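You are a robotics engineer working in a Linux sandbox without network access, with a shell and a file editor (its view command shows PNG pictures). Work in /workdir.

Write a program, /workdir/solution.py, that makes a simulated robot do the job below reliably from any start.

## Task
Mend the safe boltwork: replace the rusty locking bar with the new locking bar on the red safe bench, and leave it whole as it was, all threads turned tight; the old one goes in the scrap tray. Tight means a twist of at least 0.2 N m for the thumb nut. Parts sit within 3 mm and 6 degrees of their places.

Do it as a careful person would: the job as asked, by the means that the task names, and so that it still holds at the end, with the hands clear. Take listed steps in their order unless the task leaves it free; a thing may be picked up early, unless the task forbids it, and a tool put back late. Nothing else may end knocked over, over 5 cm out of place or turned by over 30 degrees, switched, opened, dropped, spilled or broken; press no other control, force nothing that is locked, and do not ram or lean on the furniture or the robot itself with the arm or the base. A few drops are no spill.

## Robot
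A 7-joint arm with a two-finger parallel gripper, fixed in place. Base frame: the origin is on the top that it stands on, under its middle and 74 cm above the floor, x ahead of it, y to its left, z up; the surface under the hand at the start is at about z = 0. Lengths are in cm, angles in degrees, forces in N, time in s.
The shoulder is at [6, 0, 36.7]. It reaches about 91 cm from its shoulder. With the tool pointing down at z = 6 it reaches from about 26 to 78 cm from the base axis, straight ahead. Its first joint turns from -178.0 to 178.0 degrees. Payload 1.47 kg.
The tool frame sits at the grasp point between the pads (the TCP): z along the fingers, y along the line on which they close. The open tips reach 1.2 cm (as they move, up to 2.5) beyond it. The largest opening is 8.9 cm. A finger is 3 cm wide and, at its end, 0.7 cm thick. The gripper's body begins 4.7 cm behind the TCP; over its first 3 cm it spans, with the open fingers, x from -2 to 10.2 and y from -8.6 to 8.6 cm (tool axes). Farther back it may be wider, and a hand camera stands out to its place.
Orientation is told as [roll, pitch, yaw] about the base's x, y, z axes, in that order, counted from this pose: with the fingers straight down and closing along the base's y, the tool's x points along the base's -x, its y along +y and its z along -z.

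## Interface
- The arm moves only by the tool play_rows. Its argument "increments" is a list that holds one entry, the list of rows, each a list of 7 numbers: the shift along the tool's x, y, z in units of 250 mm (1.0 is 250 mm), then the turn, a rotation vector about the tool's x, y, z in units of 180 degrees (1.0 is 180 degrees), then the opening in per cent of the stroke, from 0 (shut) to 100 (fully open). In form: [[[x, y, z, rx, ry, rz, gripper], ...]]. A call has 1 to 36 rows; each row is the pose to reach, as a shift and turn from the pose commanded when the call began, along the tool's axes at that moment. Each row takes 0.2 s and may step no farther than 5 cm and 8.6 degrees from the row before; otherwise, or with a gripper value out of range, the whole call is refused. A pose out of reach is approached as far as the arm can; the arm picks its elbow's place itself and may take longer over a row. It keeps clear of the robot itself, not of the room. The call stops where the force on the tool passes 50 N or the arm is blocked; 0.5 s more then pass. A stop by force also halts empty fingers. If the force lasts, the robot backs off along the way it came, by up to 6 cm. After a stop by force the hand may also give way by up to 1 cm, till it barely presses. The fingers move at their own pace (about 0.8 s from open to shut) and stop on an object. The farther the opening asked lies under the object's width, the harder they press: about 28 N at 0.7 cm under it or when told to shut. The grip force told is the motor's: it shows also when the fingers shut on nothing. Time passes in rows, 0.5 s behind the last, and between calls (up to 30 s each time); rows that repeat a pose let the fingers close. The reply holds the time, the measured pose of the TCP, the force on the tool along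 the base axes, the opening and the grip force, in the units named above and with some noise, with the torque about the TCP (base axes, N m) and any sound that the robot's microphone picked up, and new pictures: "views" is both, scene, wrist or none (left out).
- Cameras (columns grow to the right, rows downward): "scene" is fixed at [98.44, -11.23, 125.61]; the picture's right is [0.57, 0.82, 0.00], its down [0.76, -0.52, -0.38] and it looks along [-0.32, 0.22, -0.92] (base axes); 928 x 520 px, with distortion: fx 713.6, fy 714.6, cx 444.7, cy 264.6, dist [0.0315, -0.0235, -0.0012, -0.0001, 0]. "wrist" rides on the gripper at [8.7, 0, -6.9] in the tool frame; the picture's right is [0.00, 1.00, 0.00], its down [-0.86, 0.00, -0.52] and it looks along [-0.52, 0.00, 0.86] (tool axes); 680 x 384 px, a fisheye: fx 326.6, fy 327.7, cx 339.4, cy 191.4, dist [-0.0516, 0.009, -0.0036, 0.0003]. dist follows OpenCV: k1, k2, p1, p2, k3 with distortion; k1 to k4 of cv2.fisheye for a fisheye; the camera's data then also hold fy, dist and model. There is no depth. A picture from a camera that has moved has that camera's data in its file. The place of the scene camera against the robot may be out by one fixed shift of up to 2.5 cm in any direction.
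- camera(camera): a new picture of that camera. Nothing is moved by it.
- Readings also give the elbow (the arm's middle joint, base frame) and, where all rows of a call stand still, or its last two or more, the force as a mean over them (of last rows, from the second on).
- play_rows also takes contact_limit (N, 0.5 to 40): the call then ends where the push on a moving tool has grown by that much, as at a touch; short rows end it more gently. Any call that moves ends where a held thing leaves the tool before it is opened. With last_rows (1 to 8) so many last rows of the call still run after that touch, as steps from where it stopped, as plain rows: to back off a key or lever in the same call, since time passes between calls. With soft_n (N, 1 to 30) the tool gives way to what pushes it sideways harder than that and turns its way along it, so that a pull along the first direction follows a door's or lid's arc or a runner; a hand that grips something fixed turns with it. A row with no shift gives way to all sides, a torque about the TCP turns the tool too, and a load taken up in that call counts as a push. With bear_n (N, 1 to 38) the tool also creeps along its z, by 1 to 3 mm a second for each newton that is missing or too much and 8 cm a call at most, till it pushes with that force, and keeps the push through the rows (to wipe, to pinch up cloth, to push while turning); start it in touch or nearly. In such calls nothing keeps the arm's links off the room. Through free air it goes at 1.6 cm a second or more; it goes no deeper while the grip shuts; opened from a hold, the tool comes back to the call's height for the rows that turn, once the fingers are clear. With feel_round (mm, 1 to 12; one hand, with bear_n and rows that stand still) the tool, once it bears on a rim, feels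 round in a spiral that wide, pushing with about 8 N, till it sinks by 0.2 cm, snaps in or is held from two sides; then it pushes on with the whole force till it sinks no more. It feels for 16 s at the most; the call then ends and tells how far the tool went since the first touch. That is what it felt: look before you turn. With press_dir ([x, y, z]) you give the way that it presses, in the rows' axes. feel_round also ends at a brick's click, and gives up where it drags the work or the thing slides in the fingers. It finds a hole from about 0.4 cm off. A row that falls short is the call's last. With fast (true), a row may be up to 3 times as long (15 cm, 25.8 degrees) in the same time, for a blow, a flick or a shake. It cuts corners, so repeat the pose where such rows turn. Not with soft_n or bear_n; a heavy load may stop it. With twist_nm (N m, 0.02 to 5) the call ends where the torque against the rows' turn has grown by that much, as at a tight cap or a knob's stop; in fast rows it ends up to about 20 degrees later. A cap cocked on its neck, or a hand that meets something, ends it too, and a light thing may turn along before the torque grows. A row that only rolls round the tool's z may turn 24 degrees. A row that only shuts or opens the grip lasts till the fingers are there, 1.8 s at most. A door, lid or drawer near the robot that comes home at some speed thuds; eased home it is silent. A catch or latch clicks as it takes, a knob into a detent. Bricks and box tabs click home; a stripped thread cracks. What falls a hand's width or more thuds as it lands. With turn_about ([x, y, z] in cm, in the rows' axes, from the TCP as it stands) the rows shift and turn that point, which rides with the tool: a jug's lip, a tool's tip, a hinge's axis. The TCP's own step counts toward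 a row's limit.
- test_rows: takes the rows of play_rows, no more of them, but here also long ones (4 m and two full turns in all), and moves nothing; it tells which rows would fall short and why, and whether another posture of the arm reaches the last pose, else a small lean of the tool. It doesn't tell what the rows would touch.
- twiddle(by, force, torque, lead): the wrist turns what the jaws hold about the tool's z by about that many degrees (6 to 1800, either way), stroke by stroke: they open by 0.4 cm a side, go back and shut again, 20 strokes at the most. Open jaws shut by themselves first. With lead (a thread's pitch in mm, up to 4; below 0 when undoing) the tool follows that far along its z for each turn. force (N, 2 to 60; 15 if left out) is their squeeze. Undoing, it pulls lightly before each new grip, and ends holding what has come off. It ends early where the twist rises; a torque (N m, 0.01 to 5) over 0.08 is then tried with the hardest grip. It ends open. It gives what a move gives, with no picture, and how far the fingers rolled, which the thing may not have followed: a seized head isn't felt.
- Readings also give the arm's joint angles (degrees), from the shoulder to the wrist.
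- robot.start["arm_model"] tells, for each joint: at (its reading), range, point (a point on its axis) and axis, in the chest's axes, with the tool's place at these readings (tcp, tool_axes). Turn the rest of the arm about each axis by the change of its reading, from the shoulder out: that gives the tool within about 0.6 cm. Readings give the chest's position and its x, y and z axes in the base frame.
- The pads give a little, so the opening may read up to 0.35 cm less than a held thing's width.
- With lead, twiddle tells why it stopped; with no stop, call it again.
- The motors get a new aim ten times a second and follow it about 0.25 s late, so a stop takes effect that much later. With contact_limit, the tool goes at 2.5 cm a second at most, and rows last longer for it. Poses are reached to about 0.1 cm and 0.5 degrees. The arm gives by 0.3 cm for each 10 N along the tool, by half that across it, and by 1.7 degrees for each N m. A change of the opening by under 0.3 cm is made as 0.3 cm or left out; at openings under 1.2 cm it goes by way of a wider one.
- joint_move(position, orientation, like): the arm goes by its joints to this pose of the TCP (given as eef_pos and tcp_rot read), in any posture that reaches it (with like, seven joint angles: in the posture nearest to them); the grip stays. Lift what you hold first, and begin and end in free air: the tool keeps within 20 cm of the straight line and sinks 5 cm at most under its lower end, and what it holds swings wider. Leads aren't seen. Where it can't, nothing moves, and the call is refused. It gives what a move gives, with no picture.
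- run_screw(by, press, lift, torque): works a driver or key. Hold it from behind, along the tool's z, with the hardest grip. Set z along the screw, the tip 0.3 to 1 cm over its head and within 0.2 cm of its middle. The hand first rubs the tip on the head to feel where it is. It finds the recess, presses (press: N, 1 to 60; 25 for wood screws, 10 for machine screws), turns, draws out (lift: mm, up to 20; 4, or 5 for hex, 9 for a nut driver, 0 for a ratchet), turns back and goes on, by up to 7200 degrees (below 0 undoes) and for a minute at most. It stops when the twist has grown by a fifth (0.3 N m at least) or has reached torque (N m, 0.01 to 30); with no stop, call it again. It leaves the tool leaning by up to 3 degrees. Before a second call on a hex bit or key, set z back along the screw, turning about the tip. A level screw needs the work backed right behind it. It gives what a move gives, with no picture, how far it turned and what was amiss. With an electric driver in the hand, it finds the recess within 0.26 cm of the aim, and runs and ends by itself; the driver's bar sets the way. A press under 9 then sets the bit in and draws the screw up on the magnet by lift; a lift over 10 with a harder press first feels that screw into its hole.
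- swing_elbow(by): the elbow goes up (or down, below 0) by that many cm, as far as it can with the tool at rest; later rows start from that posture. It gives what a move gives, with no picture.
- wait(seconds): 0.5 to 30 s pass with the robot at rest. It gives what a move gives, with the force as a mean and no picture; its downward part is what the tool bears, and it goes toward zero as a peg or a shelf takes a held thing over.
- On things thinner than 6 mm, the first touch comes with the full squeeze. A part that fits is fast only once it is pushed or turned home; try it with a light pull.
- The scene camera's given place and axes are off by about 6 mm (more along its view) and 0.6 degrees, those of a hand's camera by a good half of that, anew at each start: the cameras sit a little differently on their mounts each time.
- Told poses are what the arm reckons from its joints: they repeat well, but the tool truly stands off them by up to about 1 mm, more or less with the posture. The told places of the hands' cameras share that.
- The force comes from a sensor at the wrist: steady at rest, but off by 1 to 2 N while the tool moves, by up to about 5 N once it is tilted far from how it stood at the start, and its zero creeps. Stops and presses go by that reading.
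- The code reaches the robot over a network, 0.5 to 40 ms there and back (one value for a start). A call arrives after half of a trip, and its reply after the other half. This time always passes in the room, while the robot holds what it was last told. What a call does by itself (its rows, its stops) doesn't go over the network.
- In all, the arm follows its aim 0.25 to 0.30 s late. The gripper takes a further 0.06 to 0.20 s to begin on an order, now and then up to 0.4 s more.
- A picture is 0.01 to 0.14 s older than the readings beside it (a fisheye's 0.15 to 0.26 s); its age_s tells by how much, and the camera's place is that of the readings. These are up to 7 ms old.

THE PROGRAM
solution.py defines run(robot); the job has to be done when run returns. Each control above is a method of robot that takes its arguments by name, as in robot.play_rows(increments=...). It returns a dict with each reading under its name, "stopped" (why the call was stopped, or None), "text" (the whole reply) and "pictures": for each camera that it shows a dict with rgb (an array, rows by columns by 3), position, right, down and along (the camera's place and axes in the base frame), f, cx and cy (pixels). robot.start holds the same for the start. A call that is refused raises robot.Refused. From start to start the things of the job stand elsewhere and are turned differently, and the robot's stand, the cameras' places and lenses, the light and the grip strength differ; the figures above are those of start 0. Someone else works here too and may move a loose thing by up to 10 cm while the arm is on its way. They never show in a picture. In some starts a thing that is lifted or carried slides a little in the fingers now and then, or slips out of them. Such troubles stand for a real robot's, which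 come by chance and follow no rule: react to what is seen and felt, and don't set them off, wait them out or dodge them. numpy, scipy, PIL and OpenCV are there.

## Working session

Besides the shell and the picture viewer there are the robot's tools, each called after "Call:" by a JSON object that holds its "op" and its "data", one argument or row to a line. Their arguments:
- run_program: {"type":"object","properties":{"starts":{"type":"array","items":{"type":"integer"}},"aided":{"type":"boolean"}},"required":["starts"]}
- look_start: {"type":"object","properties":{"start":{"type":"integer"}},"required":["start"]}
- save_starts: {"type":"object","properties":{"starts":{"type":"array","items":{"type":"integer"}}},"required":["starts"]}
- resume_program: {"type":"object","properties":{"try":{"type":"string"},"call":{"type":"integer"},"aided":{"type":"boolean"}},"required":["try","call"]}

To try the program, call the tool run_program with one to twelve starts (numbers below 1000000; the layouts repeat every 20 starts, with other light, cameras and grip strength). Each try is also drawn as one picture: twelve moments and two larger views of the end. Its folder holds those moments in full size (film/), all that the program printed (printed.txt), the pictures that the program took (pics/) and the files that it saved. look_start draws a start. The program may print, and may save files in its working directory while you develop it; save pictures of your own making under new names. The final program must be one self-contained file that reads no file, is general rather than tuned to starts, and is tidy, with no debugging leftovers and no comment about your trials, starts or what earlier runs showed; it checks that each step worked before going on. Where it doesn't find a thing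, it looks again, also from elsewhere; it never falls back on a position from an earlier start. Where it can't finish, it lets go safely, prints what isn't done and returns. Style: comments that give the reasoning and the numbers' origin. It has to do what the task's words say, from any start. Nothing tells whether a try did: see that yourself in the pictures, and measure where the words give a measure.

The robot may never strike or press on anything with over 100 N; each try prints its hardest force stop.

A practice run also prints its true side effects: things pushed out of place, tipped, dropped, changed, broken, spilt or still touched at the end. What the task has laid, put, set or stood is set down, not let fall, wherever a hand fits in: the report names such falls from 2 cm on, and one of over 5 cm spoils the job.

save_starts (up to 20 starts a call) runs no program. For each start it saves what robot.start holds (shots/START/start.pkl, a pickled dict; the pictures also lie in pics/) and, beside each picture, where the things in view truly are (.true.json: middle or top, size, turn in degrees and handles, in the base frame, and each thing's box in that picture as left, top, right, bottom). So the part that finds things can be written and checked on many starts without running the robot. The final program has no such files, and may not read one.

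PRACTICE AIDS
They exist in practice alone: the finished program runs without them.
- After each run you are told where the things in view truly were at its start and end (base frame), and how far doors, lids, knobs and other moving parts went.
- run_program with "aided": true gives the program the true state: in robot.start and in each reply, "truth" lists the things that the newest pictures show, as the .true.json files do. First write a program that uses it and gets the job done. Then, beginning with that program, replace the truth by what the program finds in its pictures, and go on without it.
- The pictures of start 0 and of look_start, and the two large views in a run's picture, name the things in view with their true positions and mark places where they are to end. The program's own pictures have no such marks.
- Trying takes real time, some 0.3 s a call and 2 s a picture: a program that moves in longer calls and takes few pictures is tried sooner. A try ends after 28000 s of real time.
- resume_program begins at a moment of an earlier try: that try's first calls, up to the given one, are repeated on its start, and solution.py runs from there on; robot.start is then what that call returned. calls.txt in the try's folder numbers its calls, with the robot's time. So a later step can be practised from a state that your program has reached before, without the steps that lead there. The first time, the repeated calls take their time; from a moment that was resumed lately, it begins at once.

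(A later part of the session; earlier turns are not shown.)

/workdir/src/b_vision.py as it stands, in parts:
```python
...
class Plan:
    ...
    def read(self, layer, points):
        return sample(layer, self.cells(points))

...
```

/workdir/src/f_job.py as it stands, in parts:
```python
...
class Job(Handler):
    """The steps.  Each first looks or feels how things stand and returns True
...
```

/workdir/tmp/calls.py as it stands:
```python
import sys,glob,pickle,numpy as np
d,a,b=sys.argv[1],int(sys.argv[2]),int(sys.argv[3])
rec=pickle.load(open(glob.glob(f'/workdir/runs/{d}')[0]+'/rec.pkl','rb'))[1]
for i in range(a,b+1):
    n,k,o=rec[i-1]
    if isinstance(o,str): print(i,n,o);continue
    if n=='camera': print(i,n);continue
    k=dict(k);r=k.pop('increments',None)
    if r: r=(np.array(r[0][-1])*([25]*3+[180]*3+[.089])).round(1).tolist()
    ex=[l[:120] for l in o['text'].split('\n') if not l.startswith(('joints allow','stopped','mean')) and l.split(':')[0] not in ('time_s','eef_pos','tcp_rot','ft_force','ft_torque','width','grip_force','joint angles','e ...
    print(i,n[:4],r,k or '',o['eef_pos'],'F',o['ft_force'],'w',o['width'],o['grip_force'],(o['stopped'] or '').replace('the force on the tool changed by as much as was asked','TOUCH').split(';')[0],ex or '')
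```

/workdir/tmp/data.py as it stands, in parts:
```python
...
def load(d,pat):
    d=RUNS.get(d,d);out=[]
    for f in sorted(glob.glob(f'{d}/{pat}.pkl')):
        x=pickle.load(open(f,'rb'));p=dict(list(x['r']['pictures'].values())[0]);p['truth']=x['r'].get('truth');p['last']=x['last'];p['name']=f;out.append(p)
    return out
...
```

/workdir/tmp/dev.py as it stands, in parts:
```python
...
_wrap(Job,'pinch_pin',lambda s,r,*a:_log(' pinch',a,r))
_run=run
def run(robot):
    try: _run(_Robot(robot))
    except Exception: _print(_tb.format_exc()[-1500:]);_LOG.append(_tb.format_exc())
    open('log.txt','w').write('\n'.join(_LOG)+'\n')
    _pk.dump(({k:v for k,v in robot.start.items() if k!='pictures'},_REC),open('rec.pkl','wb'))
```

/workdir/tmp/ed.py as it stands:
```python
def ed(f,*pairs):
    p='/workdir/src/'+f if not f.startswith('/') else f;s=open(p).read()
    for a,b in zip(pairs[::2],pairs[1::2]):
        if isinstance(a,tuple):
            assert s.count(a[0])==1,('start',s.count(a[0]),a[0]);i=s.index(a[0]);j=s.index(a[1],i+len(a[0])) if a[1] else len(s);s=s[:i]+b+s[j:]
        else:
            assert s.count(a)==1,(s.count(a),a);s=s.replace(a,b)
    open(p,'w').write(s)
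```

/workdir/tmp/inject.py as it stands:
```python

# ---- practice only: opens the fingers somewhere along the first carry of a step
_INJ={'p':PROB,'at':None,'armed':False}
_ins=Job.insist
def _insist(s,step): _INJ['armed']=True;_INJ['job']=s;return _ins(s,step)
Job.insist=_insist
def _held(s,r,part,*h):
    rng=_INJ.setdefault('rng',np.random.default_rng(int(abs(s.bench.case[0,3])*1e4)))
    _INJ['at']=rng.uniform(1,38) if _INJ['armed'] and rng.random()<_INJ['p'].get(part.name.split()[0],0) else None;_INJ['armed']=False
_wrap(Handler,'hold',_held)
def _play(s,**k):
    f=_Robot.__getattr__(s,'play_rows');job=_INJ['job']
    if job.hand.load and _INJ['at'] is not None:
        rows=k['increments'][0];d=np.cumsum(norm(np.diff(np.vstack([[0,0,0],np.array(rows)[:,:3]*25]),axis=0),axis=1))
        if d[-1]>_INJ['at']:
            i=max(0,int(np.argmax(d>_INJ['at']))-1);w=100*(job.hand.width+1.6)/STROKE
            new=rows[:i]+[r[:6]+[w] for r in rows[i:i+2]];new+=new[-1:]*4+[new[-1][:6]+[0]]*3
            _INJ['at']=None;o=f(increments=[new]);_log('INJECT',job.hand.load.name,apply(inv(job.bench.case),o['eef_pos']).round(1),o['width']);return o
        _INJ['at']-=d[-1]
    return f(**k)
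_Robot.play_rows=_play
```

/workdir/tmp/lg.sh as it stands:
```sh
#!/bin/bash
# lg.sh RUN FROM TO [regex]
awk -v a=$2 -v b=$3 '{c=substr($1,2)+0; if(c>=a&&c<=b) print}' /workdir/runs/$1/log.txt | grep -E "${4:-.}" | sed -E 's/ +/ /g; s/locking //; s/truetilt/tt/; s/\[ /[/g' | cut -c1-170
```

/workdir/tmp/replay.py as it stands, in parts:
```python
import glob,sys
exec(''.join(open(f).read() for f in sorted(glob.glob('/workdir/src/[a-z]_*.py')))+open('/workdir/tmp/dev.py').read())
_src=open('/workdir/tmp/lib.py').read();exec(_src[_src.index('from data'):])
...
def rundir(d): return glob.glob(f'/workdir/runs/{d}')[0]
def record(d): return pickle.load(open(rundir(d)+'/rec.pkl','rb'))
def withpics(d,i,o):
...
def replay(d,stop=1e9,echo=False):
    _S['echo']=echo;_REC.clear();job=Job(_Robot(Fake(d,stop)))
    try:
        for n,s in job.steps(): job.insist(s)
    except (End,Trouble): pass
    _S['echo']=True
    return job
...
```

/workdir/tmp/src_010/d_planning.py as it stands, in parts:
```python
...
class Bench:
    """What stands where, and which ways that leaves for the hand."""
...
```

```bash
cd /workdir && ls runs/*/rec.pkl | tr '\n' ' '; echo; ls tmp; tmp/lg.sh 017_start65 230 330 'new|##'; diff <(cat src/[a-z]_*.py) <(cat tmp/src_017/[a-z]_*.py) && echo same
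```

```text
runs/007_start22/rec.pkl runs/009_start26/rec.pkl runs/009_start29/rec.pkl runs/009_start36/rec.pkl runs/009_start37/rec.pkl runs/010_start20/rec.pkl runs/010_start21/rec.pkl runs/010_start27/rec.pkl runs/010_start29/rec.pkl runs/010_start33/rec.pkl runs/010_start35/rec.pkl runs/010_start36/rec.pkl runs/010_start38/rec.pkl runs/012_start45/rec.pkl runs/012_start50/rec.pkl runs/012_start57/rec.pkl runs/013_start23/rec.pkl runs/013_start24/rec.pkl runs/013_start28/rec.pkl runs/013_start31/rec.pkl runs/013_start39/rec.pkl runs/015_start44/rec.pkl runs/016_start59/rec.pkl 
base0.py
base1.py
base2.py
build.sh
cal.pk
cal0.pk
calls.py
col.py
data.py
dev.py
drops.py
e1.py
e10.py
e11.py
e12.py
e13.py
e2.py
e3.py
e4.py
e5.py
e6.py
e7.py
e8.py
e9.py
ed.py
geo.py
inject.py
lg.sh
lib.py
m.png
m2.png
mkhand.py
mkpairs.py
mkpairs2.py
mkseek.py
mont.py
o1
o1.txt
o2
o2.txt
o_new.txt
o_thumb.txt
pairs.py
pk.py
replay.py
scene0.png
scene12.png
scene16.png
scene4.png
scene8.png
show.py
src_010
src_012
src_014
src_015
src_016
src_017
t1.py
t10.py
t11.py
t12.py
t13.py
t14.py
t15.py
t16.py
t17.py
t18.py
t19.py
t2.py
t20.py
t21.py
t22.py
t23.py
t24.py
t25.py
t26.py
t27.py
t3.py
t4.py
t5.py
t6.py
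t7.py
t8.py
t9.py
tab.py
wrist0.png
wrist12.png
wrist16.png
wrist4.png
wrist8.png
[232 1036] check new bar 1.01 0.16
[237 1051] INJECT new bar [-1.5 0.1 13.2] 0.0
[237 1051] ## Trying again: the new bar has left the fingers.
[245 1067] ## Trying again: the fingers missed the new bar.
[255 1080] survey new bar False 0.62(0.62)/2 0.62(0.62)/1 0.35(0.63)/0 2.2
[264 1113] survey new bar False 0.61(0.61)/1 0.60(0.60)/2 0.31(0.59)/0 2.0
[273 1141] survey new bar False 0.62(0.62)/2 0.61(0.61)/1 0.40(0.63)/0 1.8
[283 1175] survey new bar True 0.89(0.89)/2 0.85(0.83)/0 0.79(0.79)/1 [-37.5 -26.3 5.2 43.3 90. ] err [-39.5 9.29 -1.7 ] yaw 44 tt 0 2.2
[286 1202] ## Trying again: a place is out of the arm's reach.
[296 1220] survey new bar False 0.52(0.50)/0 0.51(0.51)/2 0.50(0.50)/1 0.5
[296 1220] survey new bar False 0.52(0.50)/0 0.51(0.51)/2 0.50(0.50)/1 2.7
[300 1247] see new bar False 0.21(0.21)/2 0.20(0.20)/1 0.17(0.15)/0 0.4
[306 1261] seek new bar False 0.41(0.41)/1 0.39(0.39)/2 0.15(0.22)/0 3.1
[317 1285] survey new bar False 0.51(0.49)/0 0.50(0.50)/2 0.49(0.49)/1 0.5
[317 1285] survey new bar False 0.62(0.62)/2 0.62(0.62)/1 0.50(0.48)/0 2.2
[321 1316] see new bar False 0.20(0.20)/2 0.19(0.19)/1 -0.12(0.16)/0 0.3
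[327 1330] seek new bar False 0.39(0.39)/1 0.37(0.37)/2 0.18(0.21)/0 3.2
same
```

View /workdir/runs/017_start65/film.png

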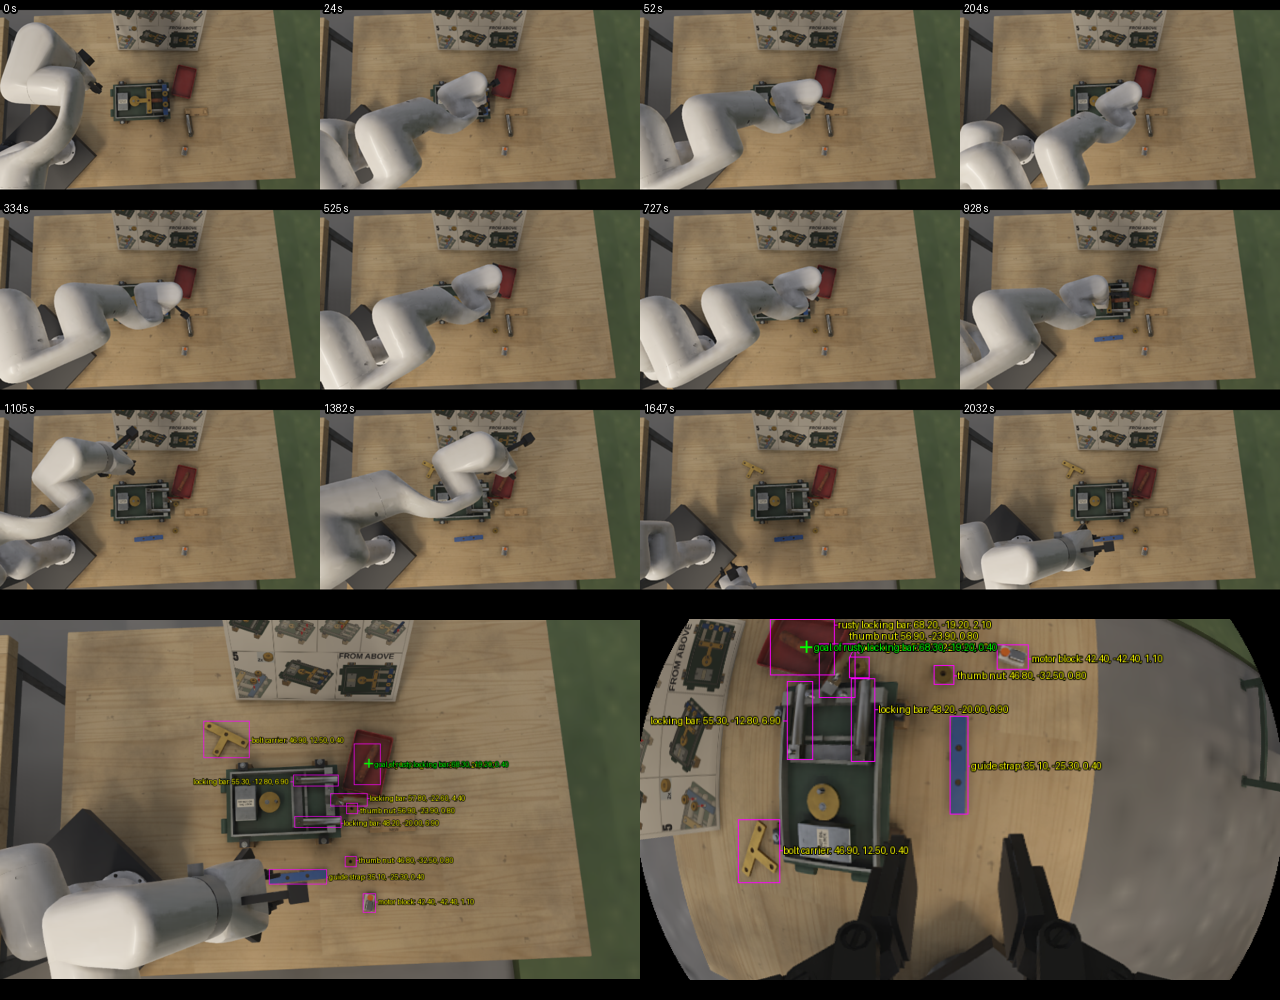

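```bash
cd /workdir && cat tmp/build.sh && python3 - <<'E'
import sys;sys.path.insert(0,'/workdir/tmp')
from ed import ed
ed('/workdir/tmp/dev.py',("    _pk.dump(({k:v",None),'''    _b=_pk.dumps(({k:v for k,v in robot.start.items() if k!='pictures'},_REC))
    for i in range(0,len(_b),35000000): open(f'rec.{i//35000000}','wb').write(_b[i:i+35000000])
    _pk.dump(_STATES,open('states.pkl','wb'))
''','_run=run','''_STATES={}
def _state(job):
    b,h=job.bench,job.hand
    return dict(case=b.case,corr=h.correction,wood=h.wood,clutter=b.clutter.astype('f2'),seen=b.seen,places=[(p.place,[p.lie is x for x in p.lies].index(True)) for p in b.parts])
def _restore(job,s):
    b=job.bench=Bench(s['case']);job.hand.correction,job.hand.wood=s['corr'],s['wood'];b.clutter,b.seen=s['clutter'].astype('f4'),s['seen']
    for p,(pl,k) in zip(b.parts,s['places']): p.place,p.lie=pl,p.lies[k]
_steps=Job.steps
def _stepsd(job):
    for i,(n,f) in enumerate(_steps(job)):
        def g(f=f,i=i):
            if i and i not in _STATES: _STATES[i]=(len(_REC),_state(job))
            return f()
        yield n,(g if i else f)
Job.steps=_stepsd
_run=run''')
ed('/workdir/tmp/replay.py',"def record(d): return pickle.load(open(rundir(d)+'/rec.pkl','rb'))","""@functools.lru_cache(maxsize=2)
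def record(d): return pickle.loads(b''.join(open(f,'rb').read() for f in sorted(glob.glob(rundir(d)+'/rec.*'))))""")
ed('/workdir/tmp/calls.py',"rec=pickle.load(open(glob.glob(f'/workdir/runs/{d}')[0]+'/rec.pkl','rb'))[1]","rec=pickle.loads(b''.join(open(f,'rb').read() for f in sorted(glob.glob(f'/workdir/runs/{d}/rec.*'))))[1]")
E
cat tmp/show.py; head -5 runs/017_start65/calls.txt; tail -3 runs/017_start65/calls.txt
```

```text
#!/bin/bash
# build.sh [final | inject "{'thumb':.5,'guide':1,'bolt':1,'rusty':1,'new':1}"]
cd /workdir
cat src/[a-z]_*.py > solution.py
[ "$1" = final ] || cat tmp/dev.py >> solution.py
[ "$1" = inject ] && sed "s/PROB/$2/" tmp/inject.py >> solution.py
python -c "import solution" && wc -l solution.py; rm -rf __pycache__
# show.py RUN:CALL... : wrist pictures at or just before these calls
from replay import *
ims=[];R={}
for a in sys.argv[1:]:
    d,c=a.split(':');rec=R.setdefault(d,None) or record(d)[1];R[d]=rec
    i=max(i for i in range(int(c)) if rec[i][0]=='camera');ims.append(cv2.imdecode(list(rec[i][2]['pictures'].values())[0]['rgb'],1)[:,90:590])
mont(ims,3)
1 1.4 s play_rows
2 1.4 s camera
3 6.4 s joint_move
4 6.4 s camera
5 10.7 s play_rows
544 2013.1 s swing_elbow
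545 2013.1 s camera
546 2032.0 s play_rows
```

```bash
cd /workdir && ls && ls tmp | head -100 && wc -l src/*.py && cat tmp/build.sh
```

```text
pics
runs
shots
solution.py
src
start0
tmp
base0.py
base1.py
base2.py
build.sh
cal.pk
cal0.pk
calls.py
col.py
data.py
dev.py
drops.py
e1.py
e10.py
e11.py
e12.py
e13.py
e2.py
e3.py
e4.py
e5.py
e6.py
e7.py
e8.py
e9.py
ed.py
geo.py
inject.py
lg.sh
lib.py
m.png
m2.png
mkhand.py
mkpairs.py
mkpairs2.py
mkseek.py
mont.py
o1
o1.txt
o2
o2.txt
o_new.txt
o_thumb.txt
pairs.py
pk.py
replay.py
scene0.png
scene12.png
scene16.png
scene4.png
scene8.png
show.py
src_010
src_012
src_014
src_015
src_016
src_017
t1.py
t10.py
t11.py
t12.py
t13.py
t14.py
t15.py
t16.py
t17.py
t18.py
t19.py
t2.py
t20.py
t21.py
t22.py
t23.py
t24.py
t25.py
t26.py
t27.py
t3.py
t4.py
t5.py
t6.py
t7.py
t8.py
t9.py
tab.py
wrist0.png
wrist12.png
wrist16.png
wrist4.png
wrist8.png
  267 src/a_geometry.py
  377 src/b_vision.py
  207 src/c_hand.py
  450 src/d_planning.py
  232 src/e_handling.py
  240 src/f_job.py
 1773 total
#!/bin/bash
# build.sh [final | inject "{'thumb':.5,'guide':1,'bolt':1,'rusty':1,'new':1}"]
cd /workdir
cat src/[a-z]_*.py > solution.py
[ "$1" = final ] || cat tmp/dev.py >> solution.py
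[ "$1" = inject ] && sed "s/PROB/$2/" tmp/inject.py >> solution.py
python -c "import solution" && wc -l solution.py; rm -rf __pycache__
```

```bash
cd /workdir && cat src/a_geometry.py src/b_vision.py
```

```text
"""Mend the safe boltwork: exchange the rusty locking bar for the new one.

The leaflet builds the boltwork up as bars, bolt carrier, guide strap, thumb
nuts.  So nuts, strap and carrier come off and are parked on the bench, the
rusty bar goes to the scrap tray, and the new bar and the parked parts go in.

Every part is found in the hand camera's pictures just before it is gripped,
measured again between the fingers before it is fitted, and looked at once
more after it has been let go.

Units are cm, degrees, N and N m.  A pose is a 4 x 4 matrix.  The case frame
has its origin on the bench under the middle of the guide strap, x along the
bars toward their tips and z up.
"""
import collections
import copy
import functools
import itertools

import cv2
import numpy as np
from scipy import ndimage
from scipy.spatial.transform import Rotation

# ------------------------------------------------------------------ poses

UP = np.array([0.0, 0.0, 1.0])
inv = np.linalg.inv
norm = np.linalg.norm


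def pose(position=(0, 0, 0), rotvec=(0, 0, 0)):
    result = np.eye(4)
    result[:3, :3] = cv2.Rodrigues(np.radians(np.asarray(rotvec, float)))[0]
    result[:3, 3] = position
    return result


def shift(x=0.0, y=0.0, z=0.0):
    return pose((x, y, z))


def turn(x=0.0, y=0.0, z=0.0):
    return pose(rotvec=(x, y, z))


def apply(frame, points):
    return np.asarray(points, float) @ frame[:3, :3].T + frame[:3, 3]


def moved_to(frame, position):
    result = frame.copy()
    result[:3, 3] = position
    return result


def at_height(frame, z):
    return moved_to(frame, (frame[0, 3], frame[1, 3], z))


def rotvec_of(frame):
    return Rotation.from_matrix(frame[:3, :3]).as_rotvec(degrees=True)


def yaw_of(frame):
    return np.degrees(np.arctan2(frame[1, 0], frame[0, 0]))


def levelled(frame):
    return pose(frame[:3, 3], (0, 0, yaw_of(frame)))


def tilt_of(frame):
    """The angle between a frame's z axis and the vertical."""
    return np.degrees(np.arccos(np.clip(frame[2, 2], -1, 1)))


def righting(direction):
    """The rotation vector of the least turn that makes a direction point up."""
    axis = np.cross(direction, UP) + (0, 1e-9, 0)  # straight down, any level axis will do
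    return axis / norm(axis) * np.degrees(np.arctan2(norm(axis), direction[2]))


def wrap(angle):
    return (angle + 180) % 360 - 180


def ramp(value, low, high):
    return np.clip((value - low) / (high - low), 0, 1)


def by_cost(options):
    return sorted(options, key=lambda option: option[0])


class Trouble(Exception):
    """A step has not worked; the message says what was seen or felt."""


# ----------------------------------------------------------------- shapes


def circle(radius, x=0.0, y=0.0, sides=24):
    angles = np.arange(sides) * 2 * np.pi / sides
    return np.c_[x + radius * np.cos(angles), y + radius * np.sin(angles)]


def polygon(corners, step=0.35):
    """An outline in short pieces, since the fisheye bends long edges."""
    corners = np.array(corners, float)
    return np.vstack([np.linspace(a, b, int(np.ceil(norm(b - a) / step)), endpoint=False)
                      for a, b in zip(corners, np.roll(corners, -1, 0))])


def rectangle(x0, x1, y0, y1, step=0.35):
    return polygon([(x0, y0), (x1, y0), (x1, y1), (x0, y1)], step)


class Solid:
    """A body made of prisms, as far as needed to draw it and trace its outline."""

    def __init__(self, colour=None, figure=None, level=0.0):
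        self.colour = colour
        self.figure, self.level = figure, level  # its outline from above, and at what height
        self.points = np.zeros((0, 3))
        self.normals = np.zeros((0, 3))
        self.centres = np.zeros((0, 3))
        self.edges = np.zeros((0, 4), int)  # from, to, own face, face beyond
        self.caps = []                      # the faces that close a prism's ends
        self.patches = []                   # (loops, face of each) that never overlap

    def prism(self, outline, levels, holes=(), frame=np.eye(4), scales=None):
        """Adds an anticlockwise outline drawn out through the given heights."""
        scales = np.ones(len(levels)) if scales is None else scales
        owner, tops, bottoms = {}, [], []

        def face(loops):
            corners = self.points[loops[0]]
            normal = np.cross(corners, np.roll(corners, -1, 0)).sum(0)
            index = len(self.normals)
            self.normals = np.vstack([self.normals, normal / norm(normal)])
            self.centres = np.vstack([self.centres, corners.mean(0)])
            for loop in loops:
                owner.update({edge: index for edge in zip(loop, np.roll(loop, -1))})
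            return index

        for ring in [outline] + [hole[::-1] for hole in holes]:
            grid = len(self.points) + np.arange(len(levels) * len(ring)).reshape(len(levels), -1)
            layers = [np.c_[ring * s, np.full(len(ring), z)] for z, s in zip(levels, scales)]
            self.points = np.vstack([self.points, apply(frame, np.vstack(layers))])
            after = np.roll(grid, -1, 1)
            quads = np.stack([grid[:-1], after[:-1], after[1:], grid[1:]], -1).reshape(-1, 4)
            self.patches.append((quads, [face([quad]) for quad in quads]))
            tops.append(grid[-1])
            bottoms.append(grid[0, ::-1])
        for loops in (tops, bottoms):
            self.caps.append(face(loops))
            self.patches.append((loops, self.caps[-1:] * len(loops)))
        self.edges = np.vstack([self.edges, [(a, b, f, owner[b, a]) for (a, b), f in owner.items()]])
        return self

    def box(self, x0, x1, y0, y1, z0, z1, step=2.0):
        levels = np.linspace(z0, z1, int(np.ceil((z1 - z0) / step)) + 1)
        return self.prism(rectangle(x0, x1, y0, y1, step), levels)

    def shown(self, eye):
        """Which faces show the body's colour to a camera at this place."""
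        rays = self.centres - eye[:3, 3]
        rays /= norm(rays, axis=1, keepdims=True)
        facing = np.sum(rays * self.normals, 1)
        return facing < 0, rays - 2 * facing[:, None] * self.normals


# The parts' sizes were measured in rectified pictures of the hand camera.
# Nut and plates have their origin in their lower face, the carrier's at its
# middle hole; a bar has it on its axis, halfway from the head to the tip.
NUT_RADIUS, NUT_HEIGHT, NUT_MIDDLE, BOSS, PLATE = 1.28, 1.6, 1.0, 0.42, 0.7
STUDS_Y = (-2.5, 2.5)
BAR_HALF, PIN_X = 5.4, -4.4
TRAY_HALF, TRAY_RIM, TRAY_FLOOR, TRAY_WALL = (8.0, 5.0), 2.4, 0.4, 0.4

TEE = polygon([(1.1, -6.2), (1.1, 6.2), (-1.1, 6.2), (-1.1, 1), (-6.2, 1), (-6.2, -1), (-1.1, -1), (-1.1, -6.2)])
OBLONG = rectangle(-1.1, 1.1, -7.2, 7.2)
RIM = rectangle(-TRAY_HALF[0], TRAY_HALF[0], -TRAY_HALF[1], TRAY_HALF[1], 0.6)

NUT = Solid("brass", circle(NUT_RADIUS), NUT_HEIGHT).prism(
    circle(NUT_RADIUS, sides=36), [BOSS, 0.8, 1.2, NUT_HEIGHT], [circle(0.41)]).prism(circle(0.7, sides=12), [0, BOSS])
STRAP = Solid("blue", OBLONG, PLATE).prism(OBLONG, [0, PLATE], [circle(0.5, y=y) for y in STUDS_Y])
CARRIER = Solid("brass", TEE, PLATE).prism(
    TEE, [0, PLATE], [circle(0.52, x, y) for x, y in [(0, -5), (0, 0), (0, 5), (-5.2, 0)]])
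TRAY = Solid("red", RIM, TRAY_RIM / 2).prism(RIM, np.linspace(0, TRAY_RIM, 5))


def bar_solid(colour):
    """Square head, round shank with a chamfered tip, and the pin on the head."""
    levels = np.r_[np.linspace(PIN_X + 1, BAR_HALF - 0.3, 15), BAR_HALF]
    bar = Solid(colour, rectangle(-BAR_HALF, BAR_HALF, -0.7, 0.7), 0.6)
    bar.box(-BAR_HALF, PIN_X + 1, -1, 1, -1, 1, 0.25)
    bar.prism(circle(1.0, sides=40), levels, frame=turn(y=90), scales=[1] * 15 + [0.8])
    return bar.prism(circle(0.4, PIN_X, sides=16), np.linspace(1, 2.3, 6))


NEW_BAR, RUSTY_BAR = bar_solid("steel"), bar_solid("rust")

# Where the parts sit in the case frame.
NUT_SEATS = [shift(0, y, 8.0) for y in STUDS_Y]
STRAP_SEAT = shift(0, 0, 7.3)
CARRIER_SEAT = shift(-7.6, 0, 7.2)
BAR_SEAT = shift(-3.2, 0, 6.2)


def both_sides(x0, x1, y0, y1, z0, z1):
    return [(x0, x1, y0, y1, z0, z1), (x0, x1, -y1, -y0, z0, z1)]


# What stays of the boltwork, as boxes (x0, x1, y0, y1, z0, z1) in the case frame.
CASE_FLOOR, CASE_TOP, PIN_TOP, STUD_TOP = 4.2, 9.6, 8.5, 9.3
CASE_SHELL = [
    (-26.0, 2.4, -9.0, 9.0, 3.3, CASE_FLOOR),         # door plate with its hinges
    *both_sides(-23.7, 1.1, 7.2, 7.8, 4.2, 6.9),      # side walls
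    (-23.7, -23.2, -7.8, 7.8, 4.2, 6.9),              # rear wall
    *both_sides(-1.1, 1.1, 1.1, 3.9, 4.2, 7.3),       # front wall, slotted for the bars
    *both_sides(-1.1, 1.1, 6.1, 7.8, 4.2, 7.3),
    (-22.7, -17.8, -4.2, 4.2, 4.2, 7.2),              # lock
    *both_sides(-3.2, -0.6, 8.4, 10.5, 3.3, 5.7),     # clamps
    *both_sides(-22.2, -19.6, 8.4, 10.5, 3.3, 5.7),
    *both_sides(-3.9, 0.1, 6.0, 10.5, 0, 3.3),        # feet
    *both_sides(-22.9, -18.9, 6.0, 10.5, 0, 3.3),
]
CASE_WORKS = [
    *both_sides(-8.6, 2.2, 4.0, 6.0, 5.7, 6.6),       # outer bars, roughly round
    *both_sides(-8.6, 2.2, 4.5, 5.5, 5.2, 7.2),
    *both_sides(-8.6, -6.6, 4.0, 6.0, 5.2, 7.2),      # their heads and pins
    *both_sides(-8.0, -7.2, 4.6, 5.4, 7.2, PIN_TOP),
    *both_sides(-0.4, 0.4, 2.1, 2.9, 7.3, STUD_TOP),  # studs
    *both_sides(-6.0, -5.4, 1.1, 7.2, 4.2, 5.6),      # notched rib
    (-8.7, -5.4, -6.2, 6.2, 4.2, 5.2),                # bed of the heads
    (-9.2, -8.7, -6.2, 6.2, 4.2, 6.4),                # stop behind the heads
    (-16.9, -11.9, -0.8, 0.8, 4.2, 7.2),              # crank disc and its pin
    (-16.5, -12.3, -2.3, 2.3, 4.2, 7.2),
    (-13.2, -12.4, -0.4, 0.4, 7.2, PIN_TOP),
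]
BAR_REST = [
    (9.8, 21.7, -8.1, -4.0, 0, 0.4),                  # the fixture's board for a spare bar
    (10.6, 12.6, -7.1, -5.1, 0.4, 1.1),               # and its two blocks
    (19.4, 21.0, -7.0, -5.3, 0.4, 1.1),
]
CASE = Solid()
for extent in CASE_SHELL:
    CASE.box(*extent)
CRANK = Solid("brass").prism(circle(2.5, -14.4), [6.0, 7.2])

# One finger with its linkage, from the middle of the pad's front edge.
FINGER = Solid().prism(
    polygon([(0, 0), (7.4, 0), (7.4, 5.3), (6.5, 5.3), (4.3, 1.8), (3.9, 1.3), (1, 1.3), (1, 0.7), (0, 0.7)], 1.0),
    [-1.55, 0, 1.55], frame=turn(y=90))


def off_case(points):
    """How far points, given in the case frame, lie beside the door plate and its feet."""
    return norm(np.maximum(0, np.maximum((-26, -10.5) - points[..., :2], points[..., :2] - (2.4, 10.5))), axis=-1)


def fingertip(width):
    """How far the tips reach past the TCP: 1.2 when open, swinging out on 5.5 cm links."""
    return np.sqrt(5.5 ** 2 - (width / 2 - 0.89) ** 2) - 3.0


# ----------------------------------------------------------------- seeing


class View:
    """One picture with its camera; `hidden` marks pixels that tell nothing."""

    # Log of red and of blue over green for the bench's wood under neutral light.
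    WOOD = np.array([0.175, -0.305])

    def __init__(self, picture, wood=WOOD, correction=np.eye(4)):
        self.picture, self.wood = picture, wood
        self.rgb = np.asarray(picture["rgb"], np.float32)
        self.told = np.eye(4)
        self.told[:3] = np.array([picture[k] for k in ("right", "down", "along", "position")], float).T
        self.camera = self.told @ correction
        self.colours = {}
        self.shades = np.log(cv2.GaussianBlur(self.rgb, (0, 0), 0.9) + 15)  # 15 tames the grain in the dark
        rows, columns = np.indices(self.rgb.shape[:2])
        # The fisheye's image circle is as wide as its picture.
        outside = np.hypot(columns - picture["cx"], rows - picture["cy"]) > picture["cx"] - 6
        self.hidden = outside & (picture.get("model") == "fisheye")

    def pixels(self, local):
        """Columns and rows of points given in the camera's axes (OpenCV's lens models)."""
        lens = self.picture
        k = lens.get("dist", np.zeros(5))
        x, y, z = local[..., 0], local[..., 1], local[..., 2]
        if lens.get("model") == "fisheye":
            radius = np.hypot(x, y) + 1e-9
            angle = np.minimum(np.arctan2(radius, z), 1.9)
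            scale = angle * np.polyval([k[3], k[2], k[1], k[0], 1], angle ** 2) / radius
            u, v = x * scale, y * scale
        else:
            x, y = (np.clip(c / np.maximum(z, 1e-3), -1, 1) for c in (x, y))
            r2 = x * x + y * y
            scale = np.polyval([k[4], k[1], k[0], 1], r2)
            u = x * scale + 2 * k[2] * x * y + k[3] * (r2 + 2 * x * x)
            v = y * scale + k[2] * (r2 + 2 * y * y) + 2 * k[3] * x * y
        return np.stack([lens["cx"] + lens["f"] * u, lens["cy"] + lens.get("fy", lens["f"]) * v], -1)

    def project(self, points):
        return self.pixels(apply(inv(self.camera), points))

    def chroma(self):
        smooth = np.log(cv2.GaussianBlur(self.rgb, (0, 0), 0.7) + 4)
        return smooth[..., [0, 2]] - smooth[..., [1]]

    def bench_chroma(self):
        """The wood's chroma as this camera shows it: the median of what is near the expected one."""
        chroma, wood = self.chroma()[~self.hidden], self.WOOD
        for radius in (0.2, 0.12, 0.08):
            near = chroma[norm(chroma - wood, axis=1) < radius]
            wood = np.median(near, 0) if len(near) else wood
        return wood

    def colour(self, name):
        """How much each pixel looks like a material, from 0 to 1.

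        Against the wood, which cancels the camera's cast, the (red, blue)
        chromas are: strap (-.45, .68), brass (.05, -.38), rust (.32, .01),
        tray (.62, .25), steel and paper (-.13, .22).
        """
        if not self.colours:
            red, blue = np.moveaxis(self.chroma() - np.float32(self.wood), -1, 0)
            lit = ramp(self.rgb.max(-1), 22, 38)
            glare = ramp(self.rgb[..., 1], 235, 250) * ramp(self.rgb[..., 1] - self.rgb[..., 2], 25, 50)
            self.colours.update({
                "blue": ramp(blue - red, 0.55, 0.95) * ramp(blue, 0.3, 0.5),
                "brass": np.maximum(ramp(-blue, 0.08, 0.26) * lit, glare),  # glaring brass is pale yellow
                "rust": ramp(red, 0.08, 0.24) * ramp(blue, 0.2, 0.1) * ramp(blue, -0.25, -0.12),
                "red": ramp(red + blue, 0.35, 0.6) * ramp(red, 0.15, 0.3),
                "steel": ramp(blue - red, 0.07, 0.27) * ramp(blue - red, 0.8, 0.6) * ramp(red, -0.32, -0.24),
                "wood": ramp(np.hypot(red, blue), 0.2, 0.12) * lit,
            })
        return self.colours[name]

    def faces(self, solid, place):
        """The faces that show a solid's colour.  Polished steel is grey only
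        where it mirrors what is above; elsewhere it takes the bench's colour."""
        facing, mirrored = solid.shown(inv(place) @ self.camera)
        if solid.colour == "steel":
            return facing & (mirrored @ place[2, :3] > 0.05)
        return facing

    def mask(self, solid, place, grow=0):
        shown = self.faces(solid, place)
        corners = np.round(self.project(apply(place, solid.points)) * 16).astype(np.int32)
        mask = np.zeros(self.hidden.shape, np.uint8)
        for loops, faces in solid.patches:
            drawn = [corners[loops[i]] for i in np.flatnonzero(shown[faces])]
            if drawn:
                cv2.fillPoly(mask, drawn, 1, shift=4)
        return cv2.dilate(mask, np.ones((2 * grow + 1,) * 2, np.uint8)) > 0

    def behind(self, solid, place, grow=2):
        """The same view, less what this solid covers."""
        view = copy.copy(self)
        view.hidden = self.hidden | self.mask(solid, place, grow)
        return view


def sample(image, pixels, border=0.0):
    pixels = np.asarray(pixels, np.float32)
    grid = pixels if pixels.ndim == 3 else pixels[None]
    values = cv2.remap(np.asarray(image, np.float32), grid, None, cv2.INTER_LINEAR,
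                       borderMode=cv2.BORDER_CONSTANT, borderValue=border)
    return values if pixels.ndim == 3 else values[0]


def match_outline(view, solid, place, reach):
    """Looks up to `reach` pixels to either side of a solid's edges for the true ones.

    Returns points of the solid, the edge's normal at each, and where the
    edge was found along that normal.
    """
    shown = view.faces(solid, place)
    own, beyond = shown[solid.edges[:, 2]], shown[solid.edges[:, 3]]
    # The rim of a nut's or plate's top may differ from the side below it in
    # shade only; such edges join in once the fit is close.
    rims = np.isin(solid.edges[:, 2], solid.caps) & (reach <= 4) & (solid.colour in ("brass", "blue"))
    used = own & (rims | ~beyond)
    edges, rims = solid.edges[used], rims[used]
    if not len(edges):
        return np.zeros((0, 3)), np.zeros((0, 2)), np.zeros(0)
    points = solid.points[edges[:, :2]].mean(1)
    ends = view.project(apply(place, solid.points[edges[:, :2]]))
    along = ends[:, 1] - ends[:, 0]
    normals = np.c_[-along[:, 1], along[:, 0]] / (norm(along, axis=1, keepdims=True) + 1e-9)
    middles = view.project(apply(place, points))

    def profile(image, offsets, border=0.0):
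        return sample(image, middles[:, None] + offsets[..., None] * normals[:, None], border)

    within = profile(view.mask(solid, place), np.array([2.0]))[:, 0] > 0.5
    rims &= within
    # The colour's fall over 2 px on either side, in half-pixel steps; nearer falls count more.
    offsets = np.arange(-reach - 2, reach + 2.1, 0.5)
    fall = cv2.filter2D(profile(view.colour(solid.colour), offsets), -1,
                        np.float32([[1, 1, 1, 1, 0, -1, -1, -1, -1]]) / 4)[:, 4:-4]
    raw = profile(view.rgb, offsets)
    fall[rims] = norm(raw[rims, 2:-6] - raw[rims, 6:-2], axis=-1) / 50
    fall *= profile(view.hidden, offsets[4:-4], 1.0) < 0.01
    best = np.argmax(fall * np.exp(-0.5 * (offsets[4:-4] / reach) ** 2), 1)
    found = offsets[4:-4][best]
    good = (fall[np.arange(len(best)), best] > 0.25) & (np.abs(found) < reach)
    good &= (rims | ~within) & (sample(view.hidden, middles, 1.0) < 0.01)

    # Colour ratios pull an edge toward its darker side, so the last word goes
    # to the place where the raw pixels are halfway between the two sides.
    raw = profile(view.rgb, found[:, None] + np.arange(-2.5, 2.6, 0.5))
    contrast = raw[:, :1] - raw[:, -1:]
    inside = np.sum((raw - raw[:, -1:]) * contrast, -1) / (np.sum(contrast ** 2, -1) + 1)
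    found = found + 0.5 * np.clip(inside, 0, 1).sum(1) - 2.75
    return points[good], normals[good], (np.sum(middles * normals, 1) + found)[good]


def fit_outlines(scene, spread, reaches):
    """Robust least squares of outlines onto edges, with a shrinking search.

    scene(x) lists (view, its camera, solid, its place) for the parameters x,
    which are expected to be zero, give or take `spread`.
    """
    spread = np.asarray(spread, float)
    x = np.zeros(len(spread))
    for reach in reaches:
        matches = []
        for view, camera, solid, place in scene(x):
            view.camera = camera
            matches.append(match_outline(view, solid, place, reach))

        def misses(at):
            return np.concatenate([
                np.sum(view.pixels(apply(inv(camera) @ place, points)) * normals, 1) - found
                for (view, camera, _, place), (points, normals, found) in zip(scene(at), matches)])

        miss = misses(x)
        slopes = np.stack([(misses(x + 0.01 * step) - miss) / 0.01 for step in np.diag(spread)], 1)
        change = np.zeros(len(x))
        for _ in range(6):
            # Cauchy weights; neighbouring points err alike, so each counts as good to 2 px only.
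            weights = 0.25 / (1 + ((miss + slopes @ change) / (0.3 * reach)) ** 2)
            change = -np.linalg.solve((slopes.T * weights) @ slopes + np.eye(len(x)),
                                      (slopes.T * weights) @ miss + x / spread)
        x = x + change * spread
    return x


def fit_pose(views, solid, guess, spread, reaches=(8, 6, 4, 3, 2), axes=np.eye(4)):
    """Refines a solid's pose.  `spread` says how far it may have shifted along
    and turned about the given axes, the turns being about its own origin."""
    pivot = moved_to(axes, guess[:3, 3])

    def place(x):
        return pivot @ pose(x[:3], x[3:]) @ inv(pivot) @ guess

    return place(fit_outlines(lambda x: [(v, v.camera, solid, place(x)) for v in views], spread, reaches))


def likeness(views, solid, place):
    """The share of a solid's colour inside its outline less that just outside: 1 at best."""
    inner, outer = [], []
    for view in views:
        colour, body = view.colour(solid.colour), view.mask(solid, place)
        inner.append(colour[body & ~view.hidden])
        outer.append(colour[view.mask(solid, place, 4) & ~body & ~view.hidden])
    inner, outer = np.concatenate(inner), np.concatenate(outer)
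    return float(inner.mean() - outer.mean()) if min(len(inner), len(outer)) > 30 else 0.0


def edge_strength(view, solid, places):
    """How well a solid's edges fall on a picture's, whatever the colours, at each of many similar places.

    A right place scores 0.35 to 0.55, a wrong one 0.2 to 0.3.
    """
    facing, _ = solid.shown(inv(places[len(places) // 2]) @ view.camera)
    own, beyond = solid.edges[:, 2:].T
    crease = (np.sum(solid.normals[own] * solid.normals[beyond], 1) < 0.9) & (own < beyond)
    corners = solid.points[solid.edges[facing[own] & (crease | ~facing[beyond]), :2]]
    ends = view.pixels(np.float32([apply(place, corners.reshape(-1, 3)) for place in inv(view.camera) @ places]))
    middles, along = (ends[:, 1::2] + ends[:, ::2]) / 2, ends[:, 1::2] - ends[:, ::2]
    along *= 1.2 / (norm(along, axis=-1, keepdims=True) + 1e-9)  # edges are blurred over some 2 px
    across, lengthwise = (norm(sample(view.shades, middles + step) - sample(view.shades, middles - step), axis=-1)
                          for step in (along[..., ::-1] * (-1, 1), along))
    contrast = np.maximum(across - lengthwise, 0)
    hidden = sample(view.hidden, middles, 1.0)
    return np.mean((1 - hidden) * contrast / (contrast + 0.15) + hidden * 0.2, 1)


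def roughness(view, place, spots):
    """By what share a flat face's shade at these spots departs from an even slope; infinite if they are hidden."""
    pixels = view.project(apply(place, spots))
    shown = sample(view.hidden, pixels, 1.0) < 0.01
    if shown.mean() < 0.7:
        return np.inf
    shades = sample(view.shades, pixels[shown])
    slope = np.c_[spots[shown, :2], np.ones(len(shades))]
    return np.std(shades - slope @ np.linalg.lstsq(slope, shades, rcond=None)[0])


class Plan:
    """A level rectangle in some frame, onto which views are rectified."""

    def __init__(self, frame, x_range, y_range, cell):
        self.frame, self.cell = frame, cell
        self.xs, self.ys = np.arange(*x_range, cell), np.arange(*y_range, cell)
        self.grid = np.stack(np.meshgrid(self.xs, self.ys), -1)

    def layers(self, views, colours, z):
        """Each colour's mean over the views that show a cell, and how many do."""
        points = apply(self.frame, np.dstack([self.grid, np.full(self.grid.shape[:2], z)]))
        sums, count = np.zeros((len(colours),) + points.shape[:2], np.float32), 0
        for view in views:
            pixels = view.project(points)
            seen = sample(view.hidden, pixels, 1.0) < 0.01
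            sums += [sample(view.colour(name), pixels) * seen for name in colours]
            count = count + seen
        return np.float32(sums / np.maximum(count, 1)), count

    def stencil(self, outlines, yaw, border):
        """The outlines filled, or else a border so wide round them, as a kernel that takes a mean."""
        half = int((norm(np.vstack(outlines), axis=1).max() + border) / self.cell) + 1
        image = np.zeros((2 * half + 1,) * 2, np.uint8)
        for outline in outlines:
            corners = outline @ turn(z=yaw)[:2, :2].T / self.cell + half
            cv2.fillPoly(image, [np.round(corners * 16).astype(np.int32)], 1, shift=4)
        if border:
            image = (image == 0) & (self.distance_to(image > 0) <= border)
        return np.float32(image) / image.sum()

    def cells(self, points):
        return (apply(inv(self.frame), points)[..., :2] - self.grid[0, 0]) / self.cell

    def read(self, layer, points):
        return sample(layer, self.cells(points))

    def covered(self, points):
        """The cells under the points' hull."""
        image = np.zeros(self.grid.shape[:2], np.uint8)
        return cv2.fillConvexPoly(image, cv2.convexHull(np.int32(np.round(self.cells(points)))), 1) > 0

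    def distance_to(self, cells):
        return cv2.distanceTransform(np.uint8(~cells), cv2.DIST_L2, 5) * self.cell

    def search(self, terms, yaws, count=1):
        """The best places for a pattern, as (score, pose), at least 3 cm apart.

        Each term is (layer, outlines, border, weight): the layer's mean under that stencil counts so much.
        """
        best = np.full(self.grid.shape[:2], -np.inf)
        best_yaw = np.zeros(best.shape)
        for yaw in yaws:
            score = sum(weight * cv2.filter2D(layer, -1, self.stencil(outlines, yaw, border))
                        for layer, outlines, border, weight in terms)
            best_yaw[score > best] = yaw
            best = np.maximum(best, score)
        found = []
        for _ in range(count):
            cell = np.unravel_index(np.argmax(best), best.shape)
            found.append((float(best[cell]), self.frame @ pose((*self.grid[cell], 0), (0, 0, best_yaw[cell]))))
            best[norm(self.grid - self.grid[cell], axis=-1) < 3] = -np.inf
        return found


def find_case(view):
    """The case's rough pose from the blue strap with the brass T behind it, or None."""
    plan = Plan(np.eye(4), (-60, 95), (-95, 95), 0.4)
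    (blue, brass), _ = plan.layers([view], ["blue", "brass"], STRAP_SEAT[2, 3] + PLATE)
    strap_ends = [rectangle(-0.8, 0.8, 4.2, 7), rectangle(-0.8, 0.8, -7, -4.2)]
    tee = [rectangle(-8.4, -6.8, -6, 6), rectangle(-16, -8, -0.8, 0.8)]
    gaps = [rectangle(-5.8, -2.5, -6, 6), rectangle(-16, -10, 3.5, 6), rectangle(-16, -10, -6, -3.5)]
    score, case = plan.search([(blue, strap_ends, 0, 0.5), (brass, tee, 0, 0.5), (blue + brass, gaps, 0, -1)],
                              range(0, 360, 5))[0]
    return case if score > 0.5 else None


def sightings(views, solid, plan, floors):
    """Rough poses at which a solid may lie flat, on a floor at one of these heights."""
    found = []
    for height in np.array(floors) - solid.points[:, 2].min():
        (layer,), count = plan.layers(views, [solid.colour], height + solid.level)
        layer[count == 0] = 0.2  # what is hidden speaks neither for a place nor against it
        places = plan.search([(layer, [solid.figure], 0, 1), (layer, [solid.figure], 1.5, -1)],
                             [0] if solid is NUT else range(0, 360 if solid is CARRIER else 180, 6), 3)
        found += [(-score, at_height(place, height)) for score, place in places if score > 0.2]
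    return [place for _, place in by_cost(found)]


def leanings(views, solid, area):
    """Rough poses of a solid that may lean any way: a random search for poses
    at which the views agree on its colour just inside its faces but not outside."""
    plan = Plan(area.frame, area.xs[[0, -1]], area.ys[[0, -1]], 0.5)
    layers = [plan.layers(views, [solid.colour], z) for z in np.arange(0, 13, plan.cell)]
    space = np.array([np.where(count > 1, layer ** 2, 0.2) for (layer,), count in layers]).T
    seeds = np.argwhere(space > 0.5)
    if not len(seeds):
        return []
    random = np.random.default_rng(0)
    faces, middle = random.permutation(len(solid.centres))[:60], solid.points.mean(0)
    inner, outer = ((solid.centres + depth * solid.normals - middle)[faces].T / plan.cell for depth in (-0.4, 0.9))

    def rate(centres, attitudes):
        means = [ndimage.map_coordinates(space, (attitudes @ spokes + centres[..., None]).swapaxes(0, 1), order=1).mean(1)
                 for spokes in (inner, outer)]
        return means[0] - 0.7 * means[1]

    # The best hundred of a first draw climb on, each by itself, with 30 ever smaller trials a round.
    centres, attitudes = random.choice(seeds, 10000), Rotation.random(10000, random).as_matrix()
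    best = np.argsort(-rate(centres, attitudes))[:100]
    for scatter in np.geomspace(1, 0.15, 12):
        steps = random.normal(0, scatter, (3000, 6)) * (np.arange(3000) % 30 > 0)[:, None]
        centres = centres[best.repeat(30)] + 1.5 * steps[:, :3]
        attitudes = Rotation.from_rotvec(15 * steps[:, 3:], degrees=True).as_matrix() @ attitudes[best.repeat(30)]
        scores = rate(centres, attitudes)
        best = np.arange(0, 3000, 30) + scores.reshape(100, 30).argmax(1)
    corner = plan.frame @ shift(*plan.grid[0, 0])
    return [corner @ pose(centres[i] * plan.cell, rotvec_of(attitudes[i])) @ shift(*-middle)
            for i in best[np.argsort(-scores[best])] if scores[i] > 0.2]


def calibrate(views, case):
    """Fits the case's pose and the hand camera's true place on its mount together.

    The two can be told apart because the views are turned and tilted against each other.
    """
    seated = [(STRAP, STRAP_SEAT), (CARRIER, CARRIER_SEAT)] + [(NUT, seat) for seat in NUT_SEATS]

    def unpack(x):
        return case @ pose(x[:3], (0, 0, x[3])), pose(x[4:7], x[7:])

    def scene(x):
        frame, correction = unpack(x)
        return [(view, view.told @ correction, solid, frame @ seat) for view in views for solid, seat in seated]

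    # The mount is said to be off by some 3.5 mm and 0.35 degrees.
    return unpack(fit_outlines(scene, [1, 1, 0.02, 3] + [0.4] * 3 + [0.5] * 3, (20, 14, 9, 6, 4, 3, 2, 2)))
```

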